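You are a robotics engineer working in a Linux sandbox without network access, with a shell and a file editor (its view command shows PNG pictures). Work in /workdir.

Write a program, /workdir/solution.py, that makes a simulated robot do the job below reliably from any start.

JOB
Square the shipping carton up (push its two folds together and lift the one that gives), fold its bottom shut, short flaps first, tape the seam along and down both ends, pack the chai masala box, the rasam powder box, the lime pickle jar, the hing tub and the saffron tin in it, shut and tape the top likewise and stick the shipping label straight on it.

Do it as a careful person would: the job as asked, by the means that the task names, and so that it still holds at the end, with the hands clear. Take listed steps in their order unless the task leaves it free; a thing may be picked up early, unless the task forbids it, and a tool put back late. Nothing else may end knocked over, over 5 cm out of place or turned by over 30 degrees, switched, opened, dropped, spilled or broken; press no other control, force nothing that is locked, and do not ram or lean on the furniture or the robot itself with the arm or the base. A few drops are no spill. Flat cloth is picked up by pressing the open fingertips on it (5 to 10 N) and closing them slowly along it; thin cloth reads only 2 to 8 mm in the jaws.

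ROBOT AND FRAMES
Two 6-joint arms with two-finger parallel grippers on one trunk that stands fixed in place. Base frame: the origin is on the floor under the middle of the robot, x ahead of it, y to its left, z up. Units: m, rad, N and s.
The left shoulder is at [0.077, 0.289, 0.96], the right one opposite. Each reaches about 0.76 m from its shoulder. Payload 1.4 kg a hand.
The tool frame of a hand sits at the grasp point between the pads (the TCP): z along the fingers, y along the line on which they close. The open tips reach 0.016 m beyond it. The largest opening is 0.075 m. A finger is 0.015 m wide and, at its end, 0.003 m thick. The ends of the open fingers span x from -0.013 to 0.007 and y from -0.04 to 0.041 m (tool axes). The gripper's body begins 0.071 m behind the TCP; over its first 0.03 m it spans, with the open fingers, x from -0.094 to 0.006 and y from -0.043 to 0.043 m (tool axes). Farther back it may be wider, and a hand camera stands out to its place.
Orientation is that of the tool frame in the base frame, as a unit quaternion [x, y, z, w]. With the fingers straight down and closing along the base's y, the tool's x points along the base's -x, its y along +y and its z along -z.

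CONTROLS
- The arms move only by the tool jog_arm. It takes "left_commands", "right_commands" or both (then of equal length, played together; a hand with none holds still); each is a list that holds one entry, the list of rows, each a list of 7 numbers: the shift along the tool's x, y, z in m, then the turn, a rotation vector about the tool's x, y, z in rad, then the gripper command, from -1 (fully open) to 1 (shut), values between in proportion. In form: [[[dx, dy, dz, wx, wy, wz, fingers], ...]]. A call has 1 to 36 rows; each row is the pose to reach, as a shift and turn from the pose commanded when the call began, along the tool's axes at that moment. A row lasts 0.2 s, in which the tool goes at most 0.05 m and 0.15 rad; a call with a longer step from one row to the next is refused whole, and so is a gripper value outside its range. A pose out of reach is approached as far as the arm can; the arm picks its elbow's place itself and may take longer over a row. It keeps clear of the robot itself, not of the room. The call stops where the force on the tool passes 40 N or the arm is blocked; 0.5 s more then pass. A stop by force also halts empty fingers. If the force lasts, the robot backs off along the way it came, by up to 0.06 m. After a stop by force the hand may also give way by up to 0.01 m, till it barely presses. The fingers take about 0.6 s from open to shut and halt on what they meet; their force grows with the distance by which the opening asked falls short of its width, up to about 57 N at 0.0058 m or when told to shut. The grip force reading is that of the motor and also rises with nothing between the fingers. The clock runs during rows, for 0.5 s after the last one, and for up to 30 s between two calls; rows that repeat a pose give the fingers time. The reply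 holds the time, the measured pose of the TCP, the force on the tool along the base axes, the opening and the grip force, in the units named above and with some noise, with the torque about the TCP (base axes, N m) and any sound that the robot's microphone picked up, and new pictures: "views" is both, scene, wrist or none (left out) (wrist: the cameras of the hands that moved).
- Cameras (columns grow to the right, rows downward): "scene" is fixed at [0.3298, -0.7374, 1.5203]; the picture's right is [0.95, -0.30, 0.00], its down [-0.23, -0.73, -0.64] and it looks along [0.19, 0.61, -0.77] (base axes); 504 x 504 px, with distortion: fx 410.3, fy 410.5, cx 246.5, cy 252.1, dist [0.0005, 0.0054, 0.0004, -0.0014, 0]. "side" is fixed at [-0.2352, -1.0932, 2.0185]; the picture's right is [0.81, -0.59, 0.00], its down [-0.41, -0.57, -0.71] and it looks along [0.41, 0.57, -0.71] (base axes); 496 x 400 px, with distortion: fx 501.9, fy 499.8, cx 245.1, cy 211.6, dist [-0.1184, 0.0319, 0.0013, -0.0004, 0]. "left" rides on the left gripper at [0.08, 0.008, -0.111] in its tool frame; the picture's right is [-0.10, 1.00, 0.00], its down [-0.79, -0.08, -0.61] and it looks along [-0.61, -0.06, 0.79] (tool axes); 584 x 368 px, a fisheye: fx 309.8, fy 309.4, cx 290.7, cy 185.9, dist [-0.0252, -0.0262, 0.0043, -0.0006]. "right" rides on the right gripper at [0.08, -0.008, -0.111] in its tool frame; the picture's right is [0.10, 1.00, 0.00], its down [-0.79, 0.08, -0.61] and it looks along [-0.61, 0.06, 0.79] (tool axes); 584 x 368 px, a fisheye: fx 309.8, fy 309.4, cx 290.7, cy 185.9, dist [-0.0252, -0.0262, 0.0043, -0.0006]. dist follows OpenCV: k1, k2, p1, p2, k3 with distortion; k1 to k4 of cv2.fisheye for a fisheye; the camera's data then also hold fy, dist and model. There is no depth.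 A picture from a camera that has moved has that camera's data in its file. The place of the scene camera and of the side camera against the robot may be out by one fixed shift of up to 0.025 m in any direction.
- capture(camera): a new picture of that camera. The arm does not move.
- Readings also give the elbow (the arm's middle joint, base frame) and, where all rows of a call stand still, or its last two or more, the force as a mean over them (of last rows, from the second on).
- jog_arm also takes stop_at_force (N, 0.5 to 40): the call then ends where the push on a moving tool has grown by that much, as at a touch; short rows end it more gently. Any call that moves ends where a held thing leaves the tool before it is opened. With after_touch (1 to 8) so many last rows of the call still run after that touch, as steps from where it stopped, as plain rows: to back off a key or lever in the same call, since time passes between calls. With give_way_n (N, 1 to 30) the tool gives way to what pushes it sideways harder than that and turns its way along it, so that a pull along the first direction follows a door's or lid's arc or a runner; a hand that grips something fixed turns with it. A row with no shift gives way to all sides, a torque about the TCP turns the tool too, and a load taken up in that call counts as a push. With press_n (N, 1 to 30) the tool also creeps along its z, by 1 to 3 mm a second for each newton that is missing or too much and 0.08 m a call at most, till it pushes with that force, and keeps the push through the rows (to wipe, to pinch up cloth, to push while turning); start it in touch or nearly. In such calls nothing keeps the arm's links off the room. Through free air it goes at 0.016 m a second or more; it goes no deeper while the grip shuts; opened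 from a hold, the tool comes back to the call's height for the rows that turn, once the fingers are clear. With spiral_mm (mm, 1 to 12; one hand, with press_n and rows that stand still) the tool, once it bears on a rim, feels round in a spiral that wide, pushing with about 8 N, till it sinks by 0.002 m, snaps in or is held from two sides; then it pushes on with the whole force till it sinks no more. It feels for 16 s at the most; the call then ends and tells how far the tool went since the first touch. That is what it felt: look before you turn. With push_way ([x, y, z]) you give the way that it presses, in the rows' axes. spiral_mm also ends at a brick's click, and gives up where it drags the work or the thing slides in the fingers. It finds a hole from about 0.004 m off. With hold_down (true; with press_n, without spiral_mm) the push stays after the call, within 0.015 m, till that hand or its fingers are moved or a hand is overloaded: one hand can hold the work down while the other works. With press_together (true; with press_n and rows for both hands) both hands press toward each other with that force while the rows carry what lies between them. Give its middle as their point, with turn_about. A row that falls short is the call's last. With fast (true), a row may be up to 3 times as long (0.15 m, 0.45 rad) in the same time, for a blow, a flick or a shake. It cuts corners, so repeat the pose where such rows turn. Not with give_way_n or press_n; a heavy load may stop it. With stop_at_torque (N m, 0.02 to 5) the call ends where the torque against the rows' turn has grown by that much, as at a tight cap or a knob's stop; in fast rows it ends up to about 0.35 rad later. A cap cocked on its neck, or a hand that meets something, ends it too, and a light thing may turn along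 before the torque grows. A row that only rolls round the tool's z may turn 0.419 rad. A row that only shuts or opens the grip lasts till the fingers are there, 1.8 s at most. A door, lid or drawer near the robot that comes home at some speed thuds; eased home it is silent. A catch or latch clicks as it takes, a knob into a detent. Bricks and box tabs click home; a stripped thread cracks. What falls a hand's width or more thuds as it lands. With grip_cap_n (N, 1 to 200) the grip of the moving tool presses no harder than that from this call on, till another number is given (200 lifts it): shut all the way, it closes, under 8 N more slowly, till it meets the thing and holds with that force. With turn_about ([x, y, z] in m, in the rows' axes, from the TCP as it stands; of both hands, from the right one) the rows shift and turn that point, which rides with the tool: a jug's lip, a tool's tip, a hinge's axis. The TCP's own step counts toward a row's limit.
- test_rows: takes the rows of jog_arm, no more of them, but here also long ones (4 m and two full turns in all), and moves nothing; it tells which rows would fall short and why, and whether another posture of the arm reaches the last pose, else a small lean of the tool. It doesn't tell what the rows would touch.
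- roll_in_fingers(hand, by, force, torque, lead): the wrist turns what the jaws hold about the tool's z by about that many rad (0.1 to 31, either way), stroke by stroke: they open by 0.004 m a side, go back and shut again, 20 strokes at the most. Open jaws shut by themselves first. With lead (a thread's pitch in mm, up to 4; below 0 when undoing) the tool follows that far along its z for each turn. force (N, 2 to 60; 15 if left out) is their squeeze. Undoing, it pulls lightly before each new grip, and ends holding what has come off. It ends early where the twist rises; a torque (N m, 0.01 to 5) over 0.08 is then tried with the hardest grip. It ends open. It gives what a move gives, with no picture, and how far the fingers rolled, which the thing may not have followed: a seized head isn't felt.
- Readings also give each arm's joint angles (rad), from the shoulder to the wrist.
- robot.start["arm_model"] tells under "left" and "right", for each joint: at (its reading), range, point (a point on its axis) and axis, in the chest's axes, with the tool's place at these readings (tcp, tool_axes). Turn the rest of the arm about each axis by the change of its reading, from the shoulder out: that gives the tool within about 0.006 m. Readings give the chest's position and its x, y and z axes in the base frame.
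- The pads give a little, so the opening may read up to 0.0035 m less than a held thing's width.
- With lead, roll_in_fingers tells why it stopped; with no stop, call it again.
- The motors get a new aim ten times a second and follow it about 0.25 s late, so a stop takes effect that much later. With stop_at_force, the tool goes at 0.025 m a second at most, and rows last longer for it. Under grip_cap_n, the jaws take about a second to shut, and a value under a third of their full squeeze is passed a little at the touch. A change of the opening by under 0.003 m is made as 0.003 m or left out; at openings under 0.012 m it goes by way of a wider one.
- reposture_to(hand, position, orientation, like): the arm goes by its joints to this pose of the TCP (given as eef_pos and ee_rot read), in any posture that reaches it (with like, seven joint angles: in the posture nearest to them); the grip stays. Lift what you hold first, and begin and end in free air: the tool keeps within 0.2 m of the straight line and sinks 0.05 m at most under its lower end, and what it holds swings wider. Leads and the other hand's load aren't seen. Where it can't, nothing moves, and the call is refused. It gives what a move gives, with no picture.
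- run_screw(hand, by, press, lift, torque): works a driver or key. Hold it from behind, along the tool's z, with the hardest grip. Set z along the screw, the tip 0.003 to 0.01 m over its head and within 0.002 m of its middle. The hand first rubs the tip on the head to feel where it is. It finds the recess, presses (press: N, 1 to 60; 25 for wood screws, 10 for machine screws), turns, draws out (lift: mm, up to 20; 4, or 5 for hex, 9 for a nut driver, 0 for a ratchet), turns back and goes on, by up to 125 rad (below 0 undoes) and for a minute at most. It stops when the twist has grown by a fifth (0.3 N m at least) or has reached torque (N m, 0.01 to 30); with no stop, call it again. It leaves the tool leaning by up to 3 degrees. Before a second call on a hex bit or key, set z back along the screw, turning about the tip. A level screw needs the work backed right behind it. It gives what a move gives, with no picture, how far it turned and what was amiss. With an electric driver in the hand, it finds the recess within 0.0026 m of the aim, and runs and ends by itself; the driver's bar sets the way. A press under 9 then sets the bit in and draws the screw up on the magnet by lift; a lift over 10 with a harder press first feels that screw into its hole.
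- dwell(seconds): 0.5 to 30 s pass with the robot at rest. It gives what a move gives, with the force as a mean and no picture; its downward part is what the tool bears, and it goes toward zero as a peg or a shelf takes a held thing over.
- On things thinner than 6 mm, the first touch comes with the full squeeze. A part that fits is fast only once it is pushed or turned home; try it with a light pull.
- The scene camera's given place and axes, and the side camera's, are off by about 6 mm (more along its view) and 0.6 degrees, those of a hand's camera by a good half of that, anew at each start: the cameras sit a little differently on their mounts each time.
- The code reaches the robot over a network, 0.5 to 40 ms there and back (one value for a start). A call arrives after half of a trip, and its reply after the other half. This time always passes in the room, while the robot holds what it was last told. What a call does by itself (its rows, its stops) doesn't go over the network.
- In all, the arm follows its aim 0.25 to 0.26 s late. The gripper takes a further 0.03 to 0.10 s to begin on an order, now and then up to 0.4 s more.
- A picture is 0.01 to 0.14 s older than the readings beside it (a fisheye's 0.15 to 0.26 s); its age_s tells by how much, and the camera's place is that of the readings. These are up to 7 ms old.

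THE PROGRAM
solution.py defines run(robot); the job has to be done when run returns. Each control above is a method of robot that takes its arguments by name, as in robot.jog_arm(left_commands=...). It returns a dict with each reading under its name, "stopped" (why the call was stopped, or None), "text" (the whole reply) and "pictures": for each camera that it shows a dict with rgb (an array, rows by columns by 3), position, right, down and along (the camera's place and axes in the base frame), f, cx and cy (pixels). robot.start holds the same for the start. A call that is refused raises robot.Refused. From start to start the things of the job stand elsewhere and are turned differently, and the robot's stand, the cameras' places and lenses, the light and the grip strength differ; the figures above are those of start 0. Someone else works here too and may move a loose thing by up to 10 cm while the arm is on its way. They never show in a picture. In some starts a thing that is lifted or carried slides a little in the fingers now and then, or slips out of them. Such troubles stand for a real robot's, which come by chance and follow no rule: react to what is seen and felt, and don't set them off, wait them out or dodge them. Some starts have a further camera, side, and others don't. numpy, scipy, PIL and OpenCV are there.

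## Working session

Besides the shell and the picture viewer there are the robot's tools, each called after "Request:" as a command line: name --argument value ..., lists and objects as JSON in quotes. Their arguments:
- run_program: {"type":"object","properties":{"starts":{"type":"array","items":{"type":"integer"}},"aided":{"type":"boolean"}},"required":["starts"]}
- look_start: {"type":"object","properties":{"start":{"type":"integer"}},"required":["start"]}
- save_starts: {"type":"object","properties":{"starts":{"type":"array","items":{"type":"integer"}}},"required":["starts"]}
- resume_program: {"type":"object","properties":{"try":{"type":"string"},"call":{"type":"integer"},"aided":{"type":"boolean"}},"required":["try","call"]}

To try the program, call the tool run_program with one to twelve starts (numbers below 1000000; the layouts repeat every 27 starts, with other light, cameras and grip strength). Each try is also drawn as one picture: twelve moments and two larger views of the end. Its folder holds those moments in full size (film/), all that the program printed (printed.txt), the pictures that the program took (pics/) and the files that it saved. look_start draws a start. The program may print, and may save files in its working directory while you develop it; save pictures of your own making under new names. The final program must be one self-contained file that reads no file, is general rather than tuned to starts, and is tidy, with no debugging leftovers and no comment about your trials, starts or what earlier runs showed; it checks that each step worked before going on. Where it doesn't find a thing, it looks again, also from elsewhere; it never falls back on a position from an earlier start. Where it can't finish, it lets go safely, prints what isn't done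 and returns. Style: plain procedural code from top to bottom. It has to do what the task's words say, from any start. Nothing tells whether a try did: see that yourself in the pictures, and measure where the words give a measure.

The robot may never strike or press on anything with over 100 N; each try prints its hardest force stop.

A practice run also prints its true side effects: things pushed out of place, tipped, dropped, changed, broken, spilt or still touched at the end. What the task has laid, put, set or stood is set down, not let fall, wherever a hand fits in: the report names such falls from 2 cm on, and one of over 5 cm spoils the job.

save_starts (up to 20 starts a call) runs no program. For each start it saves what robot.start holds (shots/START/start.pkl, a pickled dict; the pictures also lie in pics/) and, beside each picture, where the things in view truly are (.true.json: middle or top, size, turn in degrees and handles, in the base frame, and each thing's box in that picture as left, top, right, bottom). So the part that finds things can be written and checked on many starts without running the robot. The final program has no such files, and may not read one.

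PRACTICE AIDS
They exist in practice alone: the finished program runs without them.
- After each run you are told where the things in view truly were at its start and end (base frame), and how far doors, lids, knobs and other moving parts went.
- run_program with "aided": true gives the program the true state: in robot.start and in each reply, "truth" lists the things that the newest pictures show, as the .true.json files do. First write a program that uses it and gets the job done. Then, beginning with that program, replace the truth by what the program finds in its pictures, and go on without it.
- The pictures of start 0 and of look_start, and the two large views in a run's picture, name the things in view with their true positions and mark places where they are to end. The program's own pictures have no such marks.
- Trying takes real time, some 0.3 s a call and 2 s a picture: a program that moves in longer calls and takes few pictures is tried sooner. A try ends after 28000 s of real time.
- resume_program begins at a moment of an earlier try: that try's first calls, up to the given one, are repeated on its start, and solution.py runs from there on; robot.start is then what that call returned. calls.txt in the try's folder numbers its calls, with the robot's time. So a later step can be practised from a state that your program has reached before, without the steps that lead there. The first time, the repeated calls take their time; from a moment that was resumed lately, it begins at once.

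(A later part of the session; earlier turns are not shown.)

```bash
cd /workdir; cat src/things.py src/carton.py
```

```text
from calib import *
from scipy.optimize import minimize

# Least and greatest hue (degrees) and saturation of the colours that things are told by.
HUES = {'red': (-14, 9, 0.3, 1), 'orange': (10, 23, 0.55, 1), 'tape': (20, 38, 0.53, 1), 'card': (24, 41, 0.27, 0.9), 'yellow': (41, 58, 0.6, 1),
        'cream': (42, 62, 0.22, 0.55), 'lime': (75, 124, 0.25, 1), 'green': (128, 168, 0.27, 1)}
# Length, breadth, height, whether it is round, and colours.
GOODS = {'hing tub': (0.04, 0.04, 0.062, True, 'yellow red'), 'saffron tin': (0.046, 0.046, 0.036, True, 'red'),
         'lime pickle jar': (0.052, 0.052, 0.07, True, 'lime cream'), 'chai masala box': (0.056, 0.034, 0.075, False, 'green'),
         'rasam powder box': (0.056, 0.034, 0.075, False, 'orange')}


def colours(cam):
    """A picture's pixels by colour."""
    if 'colours' not in cam:
        brown(cam)
        hue, sat, val = cv2.split(cv2.cvtColor(cam['im'] / 255, cv2.COLOR_RGB2HSV))
        hue = (hue + 40) % 360 - 40
        px = project(cam, ground(0.34, 0.72, -0.7, 0.34, TABLE, 0.006))
        px = px[in_view(cam, px, 2)].astype(int)
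        s, v = sat[px[:, 1], px[:, 0]], val[px[:, 1], px[:, 0]]
        v = v[(s < 0.09) & (v > 0.33)]
        if len(v) > 600:
            G.level[cam['name']] = np.percentile(v, 60)
        level = G.level.get(cam['name'], 0.55)
        C = {name: (hue > a) & (hue < b) & (sat > c) & (sat <= d) & (val > 0.3 * level) for name, (a, b, c, d) in HUES.items()}
        C['red'] &= val > 0.65 * level
        C['white'] = (sat < 0.25) & (val > min(1.35 * level, 0.92))
        C['paper'] = C['white'] | ((sat > 0.08) & (sat < 0.27) & (hue > 20) & (hue < 65) & (val > 1.05 * level))
        C['table'] = (sat < 0.12) & (val > 0.65 * level) & ~C['paper']
        C['dark'] = (sat < 0.35) & (val < 0.6 * level)
        cam['colours'] = C
    return cam['colours']


def votes(cam, kind):
    """Where a picture speaks for a thing (1) and against it (-1); kind is 'its colours / colours that cannot hide it'."""
    if kind not in cam:
        C = colours(cam)
        yes, no = (sum((C[name] for name in names.split()), np.zeros(cam['rgb'].shape[:2], np.float32)) > 0 for names in kind.split('/'))
        cam[kind] = cv2.GaussianBlur((yes.astype(np.float32) - (no & ~yes)) * unhidden(cam), (0, 0), 0.8)
    return cam[kind]


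def placed(x, P):
    """Points of a thing that stands on the table at x = (x, y, turn)."""
    return V(x[0], x[1], TABLE) + np.asarray(P) @ rot(Z, x[2]).T


def sweep(cams, stamp, turns, area, avoid=()):
    """The place in an area at which some points [(kind, x, y, z)] of a thing best match the pictures."""
    cell, rim = 0.005, 0.005 * math.ceil(max(math.hypot(x, y) for _, x, y, _ in stamp) / 0.005 + 1)
    maps = {}
    for kind, z in {(e[0], e[3]) for e in stamp}:
        P = ground(area[0] - rim, area[1] + rim, area[2] - rim, area[3] + rim, TABLE + z, cell)
        maps[kind, z] = 0
        for cam in cams:
            px = project(cam, P)
            maps[kind, z] += sample(votes(cam, kind), px) * (in_view(cam, px, 2) & ((P - cam['p']) @ cam['R'][:, 2] > 0))
    k = round(rim / cell)
    P = P[k:-k, k:-k]
    free = np.ones(P.shape[:2])
    for x, y, r in avoid:
        free *= np.hypot(P[..., 0] - x, P[..., 1] - y) > r
    best = (-1, None)
    for t in np.radians(turns):
        total = 0
        for kind, x, y, z in stamp:
            i, j = k + np.round(rot(Z, t)[:2, :2] @ V(x, y) / cell).astype(int)
            total = total + maps[kind, z][i:i + P.shape[0], j:j + P.shape[1]]
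        total = cv2.GaussianBlur(total * free / len(stamp), (0, 0), 1.0)
        i = np.unravel_index(total.argmax(), total.shape)
        if total[i] > best[0]:
            best = (total[i], V(*P[i][:2], t))
    return best[1]


def windows(cams, parts, margin):
    """For each picture that shows the parts, the votes round them at a scale that suits their size."""
    out = []
    for cam in cams:
        P = np.vstack([np.vstack(lumps) for lumps in parts.values()])
        if ((P - cam['p']) @ cam['R'][:, 2]).max() < 0.03:
            continue
        px, H, W = project(cam, P), *cam['rgb'].shape[:2]
        pad = margin * cam['f'][0] / np.linalg.norm(P.mean(0) - cam['p']) + 2
        lo, hi = np.maximum(px.min(0) - pad, 0).astype(int), np.minimum(px.max(0) + pad, (W, H)).astype(int)
        if (hi - lo).min() > 4:
            k = int(np.clip(400 / (hi - lo).max(), 1, 4))
            out.append((cam, lo, k, {kind: cv2.resize(votes(cam, kind)[lo[1]:hi[1], lo[0]:hi[0]], None, fx=k, fy=k) for kind in parts}))
    return out


def outlines(window, parts):
    """For each kind, a window's votes and the mask of the convex lumps of that kind."""
    cam, lo, k, crops = window
    for kind, lumps in parts.items():
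        px = np.clip(((project(cam, np.vstack(lumps)) - lo + 0.5) * k - 0.5) * 16, -3e5, 3e5).astype(np.int32)
        mask, i = np.zeros(crops[kind].shape, np.uint8), 0
        for lump in lumps:
            cv2.fillConvexPoly(mask, cv2.convexHull(px[i:i + len(lump)]), 1, cv2.LINE_8, 4)
            i += len(lump)
        yield crops[kind], mask


def match(cams, shape, x, steps, margin=0.04):
    """Moves a shape's unknowns x till its outline best matches the pictures.

    shape(x) gives {kind: [points of a convex lump]}. Returns x, the share of the votes inside the outline that
    speak for it, and the share of the outline that they fill in the best picture."""
    x, steps = np.array(x, float), np.array(steps, float)
    for scale in (1.0, 0.3):
        wins = windows(cams, shape(x), margin)
        if not wins:
            return x, 0.0, 0.0

        def lack(d):
            parts = shape(x + d * steps)
            return 2.0 * d @ d - sum(cv2.mean(crop, mask)[0] * cv2.countNonZero(mask) / w[2] ** 2 for w in wins for crop, mask in outlines(w, parts))
        simplex = np.vstack([np.zeros(len(x)), np.eye(len(x)) * scale]) - scale / (len(x) + 1)
        x = x + steps * minimize(lack, simplex[0], method='Nelder-Mead', options=dict(initial_simplex=simplex, xatol=0.03, fatol=1e9, maxfev=70 * len(x))).x
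    tally = np.array([sum(V(np.maximum(crop[mask > 0], 0).sum(), np.abs(crop[mask > 0]).sum(), mask.sum()) for crop, mask in outlines(w, shape(x))) / w[2] ** 2 for w in wins])
    return x, tally[:, 0].sum() / (tally[:, 1].sum() + 1), (tally[:, 0] / (tally[:, 2] + 30)).max()


def find_good(cams, name, area=(0.2, 0.85, -0.35, 0.46)):
    """Place (x, y, turn) of one of the goods, or None."""
    a, b, high, is_round, hues = GOODS[name]
    kind = hues + ' / table'
    own = hues.split()[0] + ' / table'
    stamp = [(kind, x, y, high * 0.5) for x, y in ((0.012, 0), (-0.012, 0), (0, 0.012), (0, -0.012))] + [(kind, 0, 0, high * 0.9), (kind, 0, 0, high * 0.1)]
    stamp += [(own, 0, 0, high * (0.95 if 'lime' in own else 0.2))] * 4
    avoid = [(*G.at[n][:2], 0.03) for n in GOODS if n != name and n in G.at]
    avoid += [(*placed(G.at['gun'], V(x, -0.01, 0))[:2], 0.06) for x in (-0.12, -0.05, 0.04) if 'gun' in G.at]
    x = sweep(cams, stamp, [0], area, avoid)
    body = drum(0, 0, a / 2, 0, high) if is_round else cuboid(-a / 2, a / 2, -b / 2, b / 2, 0, high)
    if is_round:
        x, pure, full = match(cams, lambda x: {kind: [placed((*x, 0), body)]}, x[:2], (0.008, 0.008), 0.02)
        x = V(*x, 0)
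    else:
        x, pure, full = max((match(cams, lambda x: {kind: [placed(x, body)]}, (*x[:2], t), (0.008, 0.008, 0.5), 0.02) for t in (0, 1.05, 2.1)), key=lambda e: e[1] + e[2])
    log('   found', name, x.round(4), round(pure, 2), round(full, 2))  # dev
    return x if pure > 0.65 and full > 0.4 else None


def gun_shape(x):
    return {'tape red / table': [placed(x, drum(0.039, 0.008, 0.054, 0.005, 0.053))],
            'red / table card': [placed(x, cuboid(-0.1535, -0.025, -0.029, -0.009, 0.013, 0.045)), placed(x, drum(0.039, 0.008, 0.038, 0.053, 0.055))]}


def find_gun(cams, area=(0.3, 0.8, -0.8, -0.3)):
    """Place (x, y, turn) of the tape gun as it lies on its side, or None."""
    stamp = [('red / table card', x, -0.019, 0.04) for x in (-0.14, -0.11, -0.08, -0.05)] + [('red / table card', 0.039, 0.008, 0.055)] * 2
    stamp += [('tape / table', 0.039 + 0.046 * math.cos(a), 0.008 + 0.046 * math.sin(a), 0.052) for a in (0, 1.6, 3.1, 4.7)]
    x, pure, full = match(cams, gun_shape, sweep(cams, stamp, range(-180, 180, 6), area), (0.006, 0.006, 0.06), 0.02)
    log('   found gun', x.round(4), round(pure, 2), round(full, 2))  # dev
    return x if pure > 0.8 and full > 0.4 else None


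def find_label(cams, area=(0.35, 0.85, -0.15, 0.4)):
    """Middle and heading (from its free end into the feeder) of the label, or None."""
    stamp = [('white /', x, y, 0.075) for x in (-0.048, -0.024, 0, 0.024, 0.048) for y in (-0.03, 0.03)]
    stamp += [('/ white', x, y, 0.075) for x in (-0.048, -0.024, 0, 0.024, 0.048) for y in (-0.05, 0.05)]
    stamp += [('dark / white', 0.072, y, 0.075) for y in (-0.03, 0, 0.03)] + [('/ white', -0.07, y, 0.075) for y in (-0.03, 0, 0.03)]

    def shape(x):
        return {'white / table': [placed(x, cuboid(-0.057, 0.057, -0.038, 0.038, 0.075, 0.075))]}
    avoid = [(*placed(G.at['leaflet'], V(x, y, 0))[:2], 0.09) for x in (0.05, 0.15) for y in np.linspace(-0.18, 0.18, 7)]
    x, pure, full = match(cams, shape, sweep(cams, stamp, range(-90, 90, 6), area, avoid), (0.005, 0.005, 0.08), 0.02)
    log('   found label', x.round(4), round(pure, 2), round(full, 2))  # dev
    return x if pure > 0.55 and full > 0.4 else None


def find_leaflet(cams):
    """Middle of the leaflet's front edge on the table, and the way it leans back."""
    stamp = [('paper / table', 0.02, y, 0.027) for y in np.linspace(-0.19, 0.19, 7)] + [('table / paper', -0.015, y, 0) for y in np.linspace(-0.19, 0.19, 7)]
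    stamp += [('table / paper', 0.02, y, 0.027) for y in (-0.23, 0.23)]
    return sweep(cams, stamp, range(-24, 25, 2), (0.6, 0.95, -0.5, 0.1))


def find_edge(cams, axis, lo, hi, along):
    """Where along an axis (0 or 1), between lo and hi, the table top ends."""
    u, v = np.meshgrid(np.arange(min(lo, hi) - 0.016, max(lo, hi) + 0.016, 0.002), np.arange(*along, 0.01), indexing='ij')
    P = np.stack([*((u, v), (v, u))[axis], np.full(u.shape, TABLE)], -1)
    step = 0
    for cam in cams:
        px = project(cam, P)
        top = sample(votes(cam, 'table /'), px)[::int(np.sign(hi - lo))]
        seen = (in_view(cam, px, 2) & ((P - cam['p']) @ cam['R'][:, 2] > 0))[::int(np.sign(hi - lo))]
        step = step + sum(((top[8 + k:len(top) - 8 + k] - top[8 - k:len(top) - 8 - k]) * (seen[16:] & seen[:-16])).sum(1) for k in (2, 4, 8))
    return u[::int(np.sign(hi - lo)), 0][8 + step.argmax()]
from things import *

RIM = 0.051
SIDES = ('left', 'right', 'far', 'near')
CARDBOARD = 'card tape / table paper'
LOOKOUT = {'left': (V(0.28, 0.13, 1.04), lean(-72, 38, -70)), 'right': (V(0.22, -0.34, 1.02), lean(0, 45, -35))}


def sides(c, psi, skew=0.0):
    """For each side of a carton whose rim has its middle at c: the middle of its hinge, its outward direction and its length."""
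    square, leaning = rot(Z, psi), rot(Z, psi + skew)
    return {'left': (c + square @ Y * LONG / 2 - Z * CARD, leaning @ Y, WIDE), 'right': (c - square @ Y * LONG / 2 - Z * CARD, -leaning @ Y, WIDE),
            'far': (c + leaning @ X * WIDE / 2, square @ X, LONG), 'near': (c - leaning @ X * WIDE / 2, -square @ X, LONG)}


def panels(c, psi, skew, flaps, legs):
    """Walls and upper flaps as (middle of one edge, its direction, way to the opposite edge, length); legs: the lower flaps are straight."""
    out = {}
    for name, (hinge, n, length) in sides(c, psi, skew).items():
        a, along = deg(flaps[name]), np.cross(Z, n)
        out['wall ' + name] = (hinge, along, -Z * (2 * (hinge[2] - c[2] + RIM) + (FLAP if legs else 0.002)), length)
        out['flap ' + name] = (hinge, along, (Z * math.cos(a) - n * math.sin(a)) * FLAP, length - 0.006)
    return out


def sheets(parts):
    """The panels, with their thickness, cut into lumps that are small enough to stay convex in a fisheye's picture."""
    out = []
    for mid, along, way, length in parts.values():
        A = np.array([along * length, way, unit(np.cross(along, way)) * CARD])
        out += [mid + cuboid(a, a + 0.5, 0, 1, -0.5, 0.5) @ A for a in (-0.5, 0)]
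    return out


def set_box(**news):
    """Notes what is known of the standing carton (c, psi, skew, legs, angles of the upper flaps), also as obstacles."""
    box = G.box
    for key, value in news.items():
        (box.flaps if key in SIDES else vars(box))[key] = value
    box.c = V(*box.c[:2], TABLE + (2 * RIM + FLAP if box.legs else 2 * RIM + 0.002))
    G.blocks.pop('carton', None)
    for name, (mid, along, way, length) in panels(box.c, box.psi, box.skew, box.flaps, box.legs).items():
        G.blocks[name] = (mid + way / 2, frame(way, x=along), V(length, CARD, np.linalg.norm(way)) / 2)
    return box.c, box.psi


def look(*hands):
    """New pictures from the fixed cameras, and from these hands once they are at their lookouts."""
    away = {h: LOOKOUT[h] for h in hands if np.abs(reach(h, *LOOKOUT[h]) - G.q[h]).max() > 0.02 or G.grip[h] > -1}
    if away:
        travel(away, grip=-1.0, hold=2)
    return [snap(name) for name in (*hands, *G.watchers)]


def fit_box(cams, legs, free, guess=None, loose=1.0):
    """Fits the standing carton's place, and its skew and flaps if named in free. Returns the news, the fit's purity and its score."""
    box = G.box
    rim = TABLE + (2 * RIM + FLAP if legs else 2 * RIM + 0.002)

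    def news(x):
        return {'skew': box.skew, **box.flaps, 'c': V(x[0], x[1], rim), 'psi': x[2], 'legs': legs, **dict(zip(free, x[3:]))}

    def shape(x):
        n = news(x)
        return {CARDBOARD: sheets(panels(n['c'], n['psi'], n['skew'], n, legs))}
    x = [*(guess or (*box.c[:2], box.psi)), *(box.skew if k == 'skew' else box.flaps[k] for k in free)]
    x, pure, _ = match(cams, shape, x, [0.012 * loose, 0.012 * loose, 0.08 * loose, *(0.08 if k == 'skew' else 12 for k in free)], 0.04 * loose)
    return news(x), pure, covered(cams, shape(x))


def covered(cams, parts):
    """The share of the cardboard in and just round an outline that lies inside it."""
    inside = near = 0.0
    for w in windows(cams, parts, 0.03):
        for crop, mask in outlines(w, parts):
            reach = int(0.025 * w[2] * w[0]['f'][0] / np.linalg.norm(parts[CARDBOARD][0][0] - w[0]['p'])) | 1
            card = np.maximum(crop, 0) / w[2] ** 2
            inside, near = inside + card[mask > 0].sum(), near + card[cv2.dilate(mask, np.ones((2 * reach + 1,) * 2)) > 0].sum()
    return inside / (near + 1)


def see_box(*hands, free=(), close=()):
    """Measures the standing carton, also with hands that stay close to it; returns the middle of its rim and its turn."""
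    cams = look(*hands) + [snap(h) for h in close]
    best = fit_box(cams, G.box.legs, free)
    if min(best[1:]) < 0.94:
        tries = [fit_box(cams, G.box.legs, free, (*(G.box.c[:2] + d), G.box.psi), 3.0) for d in ((0, 0), (0.06, 0), (-0.06, 0), (0, 0.06), (0, -0.06))]
        best = max([best] + tries, key=lambda e: e[1] + e[2])
    G.box.sure = min(best[1:])
    set_box(**best[0])
    G.spy.box(cams, best, free)  # dev
    return G.box.c, G.box.psi


def lying_frame(x):
    """Middle and axes of the opened carton as it lies on a long wall, bottom flaps toward the robot; x = (x, y, turn, skew)."""
    return V(x[0], x[1], TABLE + WIDE / 2 * math.cos(x[3]) + CARD / 2), rot(Z, x[2]) @ rot(Y, -math.pi / 2)


def lying_shape(x):
    mid, A = lying_frame(x)
    return {CARDBOARD: [mid + lump @ A.T for lump in sheets(panels(Z * RIM, 0, x[3], dict.fromkeys(SIDES, 0), True))]}


def see_lying(guess):
    """Place (x, y, turn, skew) of the lying carton and how well that fits."""
    cams = look(*HANDS)
    fits = [match(cams, lying_shape, (*guess[:3], deg(skew)), (0.015, 0.015, 0.08, 0.15), 0.07) for skew in (-18, -45, -75)]
    x, pure, cover = max(((x, pure, covered(cams, lying_shape(x))) for x, pure, _ in fits), key=lambda e: e[1] + e[2])
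    G.spy.lying(cams, x, pure, cover)  # dev
    return x, min(pure, cover)


def see_flat(guess):
    """Place (x, y, turn) of the flat carton, looked for near a guess and then everywhere."""
    cams = look(*HANDS)

    def shape(x):
        return {CARDBOARD: [placed(x, cuboid(a * 0.135, (a + 1) * 0.135, b * 0.1025, (b + 1) * 0.1025, 0.002, 0.012)) for a in (-1, 0) for b in (-2, -1, 0, 1)]}
    x, pure, _ = match(cams, shape, guess, (0.015, 0.015, 0.08), 0.07)
    if min(pure, covered(cams, shape(x))) < 0.94:
        anew = find_flat(cams)
        if anew is None:
            raise Trouble('the flat carton is not to be seen')
        anew[2] += math.pi * round((guess[2] - anew[2]) / math.pi)
        x, pure, _ = match(cams, shape, anew, (0.01, 0.01, 0.05), 0.05)
    G.spy.flat(cams, x, pure, covered(cams, shape(x)))  # dev
    G.blocks['carton'] = block((*x[:2], TABLE + 0.007), x[2], (0.272, 0.41, 0.014))
    return x
```

```bash
cd /workdir; cat src/handling.py src/pack.py
```

```text
from scene import *

# The tape gun's frame: x to its nose, y to the top of its roll, z up as it lies.
ROLLER = V(0.1415, -0.0505, 0)
GUN_BALLS = np.array([(x, -0.019, 0, 0.017) for x in (-0.14, -0.11, -0.08, -0.05, -0.02)] +
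                     [(0.039 + 0.028 * math.cos(a), 0.008 + 0.028 * math.sin(a), z, 0.026) for a in np.arange(6) * math.pi / 3 for z in (-0.006, 0.006)] +
                     [(0.1415, -0.0505, z, 0.012) for z in (-0.018, 0, 0.018)] + [(0.105, -0.03, z, 0.018) for z in (-0.012, 0.012)])


def grip_for(width):
    return max(-1.0, 1 - width / 0.0375)


def good_pose(name, x, turn, tilt, back=0.0):
    """The left hand's pose for holding one of the goods near its top, or backed off from there."""
    R = lean(turn, tilt)
    return placed(x, Z * (GOODS[name][2] - 0.012)) + unit(Z - R[:, 2] / 2) * back, R


def grasps(name, x, tilts, narrow=False):
    """Ways to take one of the goods at x, the easiest first: (merit, heading, tilt, width)."""
    a, b, _, is_round, _ = GOODS[name]
    ways = [(t, a) for t in range(-150, 91, 15)] if is_round else [(math.degrees(x[2]) + 90 * k, (b, a)[k % 2]) for k in range(0, 4, 2 if narrow else 1)]
    rated = [(merit('left', [good_pose(name, x, turn, tilt, back) for back in (0, 0.055)], ('table',), (name,), min(0.075, width + 0.022))
              - 1e-4 * i - 2e-5 * abs((turn - heading('left', x) + 180) % 360 - 180), turn, tilt, width) for turn, width in ways for i, tilt in enumerate(tilts)]
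    return sorted((e for e in rated if e[0] > 0), reverse=True)


def good_balls(name, R, turn):
    a, b, high, _, _ = GOODS[name]
    r = min(b, high) / 2
    return np.array([(*(V(x * math.cos(turn), x * math.sin(turn), z - high + 0.012) @ R), b / 2) for x in ((b - a) / 2, (a - b) / 2) for z in (r, high - r)])


def pick(name, choose):
    """Takes one of the goods by the grasp that choose(place) gives; returns that grasp, or None where it gives none."""
    for _ in range(6):
        x = G.at[name]
        grasp = choose(x)
        if grasp is None:
            return None
        _, turn, tilt, width = grasp
        travel({'left': good_pose(name, x, turn, tilt, 0.055)}, grip=grip_for(width + 0.024))
        settle('left')
        seen = find_good([snap(n) for n in ('left', *G.watchers)], name, (x[0] - 0.02, x[0] + 0.02, x[1] - 0.02, x[1] + 0.02))
        if seen is None or np.linalg.norm((seen - x)[:2]) > 0.02:
            find(name)
            continue
        twist = 0.0 if GOODS[name][3] else (seen[2] - x[2] + math.pi / 2) % math.pi - math.pi / 2
        note(name, V(*seen[:2], x[2] + twist))
        G.spy.thing(name)  # dev
        if abs(twist) > deg(20):
            continue
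        x, turn = G.at[name], turn + math.degrees(twist)
        go({'left': [good_pose(name, x, turn, tilt, back) for back in (0.045, 0)]}, step=0.012)
        settle('left')
        if lag('left')[2] < 0.008:
            fingers('left', 1.0, grip_cap_n=25)
            go({'left': [(aim('left')[0] + Z * 0.02, aim('left')[1])]}, step=0.012)
            log('   gripped', name, G.r['left_width'], width)  # dev
            if abs(G.r['left_width'] - width + 0.001) < 0.005:
                del G.blocks[name]
                G.held['left'], G.load['left'] = good_balls(name, lean(turn, tilt), x[2]), (0.1, np.zeros(3))
                G.carried = (name, x[2] - deg(turn), tilt, width)
                return G.carried
            go({'left': [good_pose(name, x, turn, tilt)]}, step=0.012)
        fingers('left', grip_for(width + 0.024), grip_cap_n=200)
        go({'left': [good_pose(name, x, turn, tilt, 0.06)]}, step=0.02)
        find(name)
    raise Trouble(f'the {name} could not be picked up')


def put(way, out):
    """Carries what the left hand holds along a way that ends where it is to stand, lets go and leaves by another."""
    name, twist, _, width = G.carried
    travel({'left': way[0]})
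    settle('left')
    go({'left': way[1:-1] + [(way[-1][0] + Z * 0.012, way[-1][1])]}, step=0.015)
    settle('left')
    go({'left': [(way[-1][0] - Z * 0.003, way[-1][1])] * 2}, step=0.006)
    kept = G.r['left_width'] > width - 0.008
    log('   put', name, G.r['left_width'], (lag('left') * 1000).round())  # dev
    unload('left')
    G.carried = None
    fingers('left', grip_for(width + 0.012), grip_cap_n=200)
    go({'left': [(way[-1][0] + Z * 0.025, way[-1][1])] + out}, step=0.02)
    y = way[-1][1][:, 1]
    note(name, V(*way[-1][0][:2], math.atan2(-y[0], y[1]) + twist))
    return kept


def bring(name, choose, ways):
    """Takes one of the goods and puts it down by ways(), anew if it slips; returns whether there was a grasp for that."""
    for _ in range(4):
        if not pick(name, choose):
            return False
        try:
            if put(*ways()):
                return True
        except Slipped:
            G.carried = None
            p, R = aim('left')
            go({'left': [(p + Z * 0.03, R, 0.0)]}, grip_cap_n=200)
        find(name)
    raise Trouble(f'the {name} keeps slipping')


def in_the_way(place, high, margin):
    """Whether a thing at some place would be near the room that the work on the carton needs."""
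    return gaps(G.needed[:, :3], G.needed[:, 3], [block((*place[:2], TABLE + high / 2), 0, (0.05, 0.05, high))]).min(initial=1) < margin


def free_places(name):
    """Places on the left of the table, clear of the work, where one of the goods could stand; the roomiest first."""
    P = ground(G.table[0] + 0.045, 0.64, 0.1, min(G.table[1] - 0.045, 0.36), TABLE + 0.03, 0.02).reshape(-1, 3)
    gap = gaps(P, 0.03, [b for n, b in G.blocks.items() if n not in ('table', name)])
    order = np.argsort(0.05 * np.linalg.norm(P[:, :2] - (0.45, 0.26), axis=1) - np.minimum(gap, 0.06))
    return [P[i, :2] for i in order if gap[i] > 0.015 and not in_the_way(P[i], GOODS[name][2], 0.016)]


def park(name, tilts=()):
    """Sets one of the goods aside, where it can later be taken with one of some tilts. Returns whether there was a way."""
    def choose(x):
        for grasp in grasps(name, x, (20, 10, 30, 0, 40, 50, 56, 61, 66))[:6]:
            for place in free_places(name)[:25]:
                for turn in heading('left', place) + V(0, -30, 30, -60, 60, -90, 90):
                    G.aside = (V(*place, x[2] + deg(turn - grasp[1])), turn)
                    poses = [good_pose(name, G.aside[0], turn, grasp[2], back) for back in (0, 0.055)]
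                    if merit('left', poses, ('table',), (name,), grasp[3] + 0.02) > 0.01 and (not tilts or grasps(name, G.aside[0], tilts, True)):
                        return grasp
        return None
    return bring(name, choose, lambda: way_down(*G.aside))


def way_down(x, turn):
    """The left hand's ways for standing what it holds on the table, and for leaving it."""
    name, _, tilt, _ = G.carried
    p, R = good_pose(name, x, turn, tilt)
    return [(p + Z * 0.04, R), (p, R)], [good_pose(name, x, turn, tilt, 0.06)]


def set_aside():
    if G.carried:
        place = free_places(G.carried[0])[0]
        put(*way_down(V(*place, 0), heading('left', place)))


def gun_grasp(tilt, flipped):
    """The right hand's pose on the handle in the gun's frame; flipped, its camera is toward the nose."""
    return V(-0.052, -0.019, -0.003), rot(Y, -deg(tilt)) @ DOWN @ rot(Z, math.pi * flipped)


WORK_GRASP = gun_grasp(30, True)


def on_gun(x, grasp, up=0.0):
    return placed(x, grasp[0] + Z * (0.029 + up)), rot(Z, x[2]) @ grasp[1]


def gun_ease(x, grasp):
    return merit('right', [on_gun(x, grasp, up) for up in (0, 0.07)], ('table',), ('gun', 'handle', 'carton'), 0.05)


def carry_gun(grasp):
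    p, R = G.grasp = grasp
    G.load['right'], G.point['right'] = (0.36, R.T @ (V(0.02, -0.005, 0) - p)), R.T @ (ROLLER - p)
    G.held['right'] = np.column_stack([(GUN_BALLS[:, :3] - p) @ R, GUN_BALLS[:, 3]])


def take_gun(choose):
    """Takes the gun by the grasp that choose(place) gives; returns whether it gave one."""
    for _ in range(6):
        x = G.at['gun']
        grasp = choose(x)
        if grasp is None:
            return False
        travel({'right': on_gun(x, grasp, 0.07)}, grip=-0.4)
        settle('right')
        seen, pure, full = match([snap(n) for n in ('right', *G.watchers)], gun_shape, x, (0.006, 0.006, 0.06), 0.03)
        log('   gun at hover', (seen - x).round(3), pure, full)  # dev
        if pure < 0.8 or full < 0.4 or np.linalg.norm((seen - x) * (1, 1, 0.1)) > 0.025:
            find('gun')
            continue
        note('gun', seen)
        G.spy.thing('gun')  # dev
        go({'right': [on_gun(seen, grasp, up) for up in (0.05, 0)]}, step=0.015)
        settle('right')
        if lag('right')[2] < 0.008:
            fingers('right', 1.0)
            log('   gripped gun', G.r['right_width'], G.r['right_grasp_force'])  # dev
            if abs(G.r['right_width'] - 0.0215) < 0.004:
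                del G.blocks['gun'], G.blocks['handle']
                carry_gun(grasp)
                go({'right': [on_gun(seen, grasp, 0.03)] * 2}, step=0.01)
                return True
            fingers('right', -0.4)
        go({'right': [on_gun(seen, grasp, 0.07)]})
        find('gun')
    raise Trouble('the tape gun could not be picked up')


def lay_gun(x):
    travel({'right': on_gun(x, G.grasp, 0.03)}, pace=0.08)
    settle('right')
    go({'right': [on_gun(x, G.grasp, 0.004)]}, step=0.01)
    unload('right')
    go({'right': [on_gun(x, G.grasp)] * 2})
    fingers('right', -0.4)
    go({'right': [on_gun(x, G.grasp, 0.07)]})
    note('gun', x)
    G.spy.thing('gun')  # dev


def with_gun(work):
    """Does some work with the gun, and anew when the gun slips out of the hand."""
    for _ in range(4):
        try:
            return work()
        except Slipped:
            p, R = aim('right')
            go({'right': [(p, R, -0.4, 0 * Z), (p + Z * 0.05, R)]})
            find('gun')
    raise Trouble('the tape gun keeps slipping')


def move_gun(goal):
    """Lays the gun elsewhere; returns where it was."""
    def choose(x):
        places.append(x)
        ways = [gun_grasp(tilt, flipped) for flipped in (False, True) for tilt in (15, 25, 5, 35, 45)]
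        return max(ways, key=lambda g: min(gun_ease(x, g), gun_ease(goal, g)))
    places = []
    with_gun(lambda: take_gun(choose) and lay_gun(goal))
    return places[0]


def fetch_gun():
    """Takes the gun as it is held for taping."""
    for _ in range(3):
        if take_gun(lambda x: WORK_GRASP if gun_ease(x, WORK_GRASP) > 0 else None):
            return
        move_gun(G.rack)
    raise Trouble('the tape gun lies out of reach')
from seal import *

# Places in the carton, in the order they are filled: across, along it by the hand's tilt, and the goods that go there.
FAR_END, NEAR_END = {45: -0.086, 41: -0.086, 49: -0.086}, {18: 0.066, 13: 0.074, 8: 0.078, 24: 0.056, 30: 0.043}
SLOTS = [(0.032, FAR_END, ('saffron tin', 'hing tub')), (-0.03, FAR_END, ('saffron tin', 'hing tub')), (0.0, {30: -0.033, 26: -0.03, 34: -0.036}, ('lime pickle jar',)),
         (0.03, NEAR_END, ('chai masala box', 'rasam powder box')), (-0.03, NEAR_END, ('chai masala box', 'rasam powder box'))]


def way_in(name, v, u, turn, tilt):
    """The left hand's way down into the open carton with one of the goods, as steep as its reach allows."""
    box = (G.box.c, G.box.psi)
    p = spot(box, v, u, TABLE + 0.012 + GOODS[name][2] - 0.012 - box[0][2])
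    middle = rot(Z, box[1]) @ V(-0.6 * v, np.clip(u, -0.07, 0.07) - u, 0)

    def steep(p):
        return p, lean(turn, next((t for t in range(tilt, 76, 2) if solve('left', p, lean(turn, t))[1] > 0.2), 76))
    return [steep(p + middle + Z * 0.2), steep(p + middle + Z * 0.11), (p + middle * 0.7 + Z * 0.05, lean(turn, tilt)), (p, lean(turn, tilt))]


def pack_one(name, v, tilts):
    """Puts one of the goods at a place in the carton; returns whether it could be taken for that."""
    def ease(turn, tilt, width):
        return merit('left', way_in(name, v, tilts[tilt], turn, tilt)[1:], (), ('table', name), width + 0.012)

    def choose(x):
        ways = {}
        for grasp in grasps(name, x, tilts, True):
            ways.setdefault(grasp[2], grasp)
        turns = math.degrees(G.box.psi) - 90 + V(0, 5, -5, 10, -10, 15, -15, 20)
        best = max(((min(ease(turn, g[2], g[3]), g[0] + 0.005), turn, g) for g in ways.values() for turn in turns), key=lambda e: e[0], default=None)
        if best: log('   slot', name, round(best[0], 3), round(best[1]), np.round(best[2], 3))  # dev
        G.turn_in = best and best[1]
        return best and best[2]

    def ways():
        way = way_in(name, v, tilts[G.carried[2]], G.turn_in, G.carried[2])
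        return way, way[-2::-1]
    return bring(name, choose, ways)


def pack():
    """Packs the goods, the far end of the carton first."""
    left, G.needed = list(GOODS), np.zeros((0, 4))
    for v, tilts, kinds in SLOTS:
        names, moved = [name for name in kinds if name in left], []
        while not (done := next((name for name in names if pack_one(name, v, tilts)), None)):
            others = sorted(set(left) - set(names), key=lambda name: np.linalg.norm((G.at[name] - G.at[names[0]])[:2]))
            moved.append(next((name for name in names + others if name not in moved and park(name, tilts if name in names else ())), None))
            if moved[-1] is None:
                raise Trouble(f'the {names[0]} cannot be reached')
        left.remove(done)
        see_box()
    for name in GOODS:
        del G.blocks[name]


def laying_pose(way, u, z, tilt=72, grip=1.0):
    """The left hand's pose with the label's free end over the far long flap; way is (turn against the label, tilt, roll) of its pinch."""
    return tip(spot((G.box.c, G.box.psi), 0.042, u, z), lean(math.degrees(G.box.psi) - 90 + way[0], tilt, way[2]), grip)


def take_label():
    """Pinches the label's free end and draws it off the feeder; returns the way it is held."""
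    for _ in range(4):
        x = G.at['label']

        def at(way, back, up, grip=1.0):
            return tip(placed(x, V(-0.037 - back, 0, 0.075 + up)), lean(math.degrees(x[2]) + way[0], *way[1:]), grip)

        def ease(way):
            poses = [at(way, 0, 0), at(way, 0.05, 0), at(way, 0.09, 0.09), laying_pose(way, 0.02, 0.085, 76), laying_pose(way, 0.14, 0.04)]
            return merit('left', poses, ('feeder', 'label'), (), 0.024) - 3e-4 * abs(way[0])
        way = max(((twist, tilt, roll) for twist in (0, -10, 10, -20, 20, -30) for tilt in (78, 70) for roll in (90, -90)), key=ease)
        travel({'left': at(way, 0.05, 0.004)}, grip=0.35)
        settle('left')
        seen = find_label([snap(n) for n in ('left', *G.watchers)], (x[0] - 0.02, x[0] + 0.02, x[1] - 0.02, x[1] + 0.02))
        if seen is not None and np.linalg.norm((seen - x)[:2]) < 0.02:
            go({'left': [at(way, 0, 0, 0.35)]}, step=0.008)
            settle('left')
            fingers('left', 1.0)
            log('   pinch label', way, G.r['left_width'], G.r['left_grasp_force'])  # dev
            if pinched('left'):
                go({'left': [at(way, 0.02, 0.012)]}, step=0.005)
                go({'left': [at(way, 0.06, 0.04), at(way, 0.09, 0.09)]}, step=0.01)
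                del G.blocks['label']
                return way
            go({'left': [at(way, 0, 0, 0.35), at(way, 0.05, 0.004, 0.35)]}, step=0.012)
        find('label')
    raise Trouble('the label could not be taken')


def stick_label():
    """Lays the label lengthwise on the far long flap and dabs it down."""
    box = see_box(*HANDS)
    find('label')
    way = take_label()

    def at(*a, **kw):
        return laying_pose(way, *a, **kw)

    def dab(u, z, down=0.0, v=0.042):
        return (*tip(spot(box, v, u, z), rot(Z, box[1]) @ lean(-10, 25, -80)), 1.0, -Z * down)
    G.held['left'] = np.array([(0, 0.05 * np.sign(way[2]), 0.09, 0.04)])
    travel({'left': at(0.05, 0.1, 76)})
    unload('left')
    go({'left': [at(0.02, 0.085, 76)]}, step=0.015)
    settle('left')
    go({'left': [at(0.02, 0.055, 76), at(0.028, 0.04, 76), at(0.035, 0.022, 74), at(0.037, 0.01)]}, step=0.008)
    travel({'right': dab(-0.04, 0.05)}, grip=1.0)
    settle('right')
    go({'right': [dab(-0.04, 0.002), dab(-0.04, 0.002, 8), dab(-0.04, 0.002, 8)]}, step=0.008)
    go({'left': [at(0.037, 0.012, grip=0.75)] * 3 + [at(0.055, 0.014, grip=0.75), at(0.08, 0.018, grip=0.75)]}, step=0.005)
    go({'left': [at(0.14, 0.04, grip=0.75)]}, step=0.015)
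    go({'right': [dab(-0.04, 0.002, 3), dab(-0.04, 0.02)]})
    travel({'left': LOOKOUT['left']}, grip=-1.0)
    for u in (-0.015, 0.015, 0.042):
        go({'right': [dab(u, 0.02), dab(u, 0.002), dab(u, 0.002, 7), dab(u, 0.002, 7), dab(u, 0.002, 2), dab(u, 0.02)]}, step=0.012)
    go({'right': [dab(0.042, 0.06)]})
```

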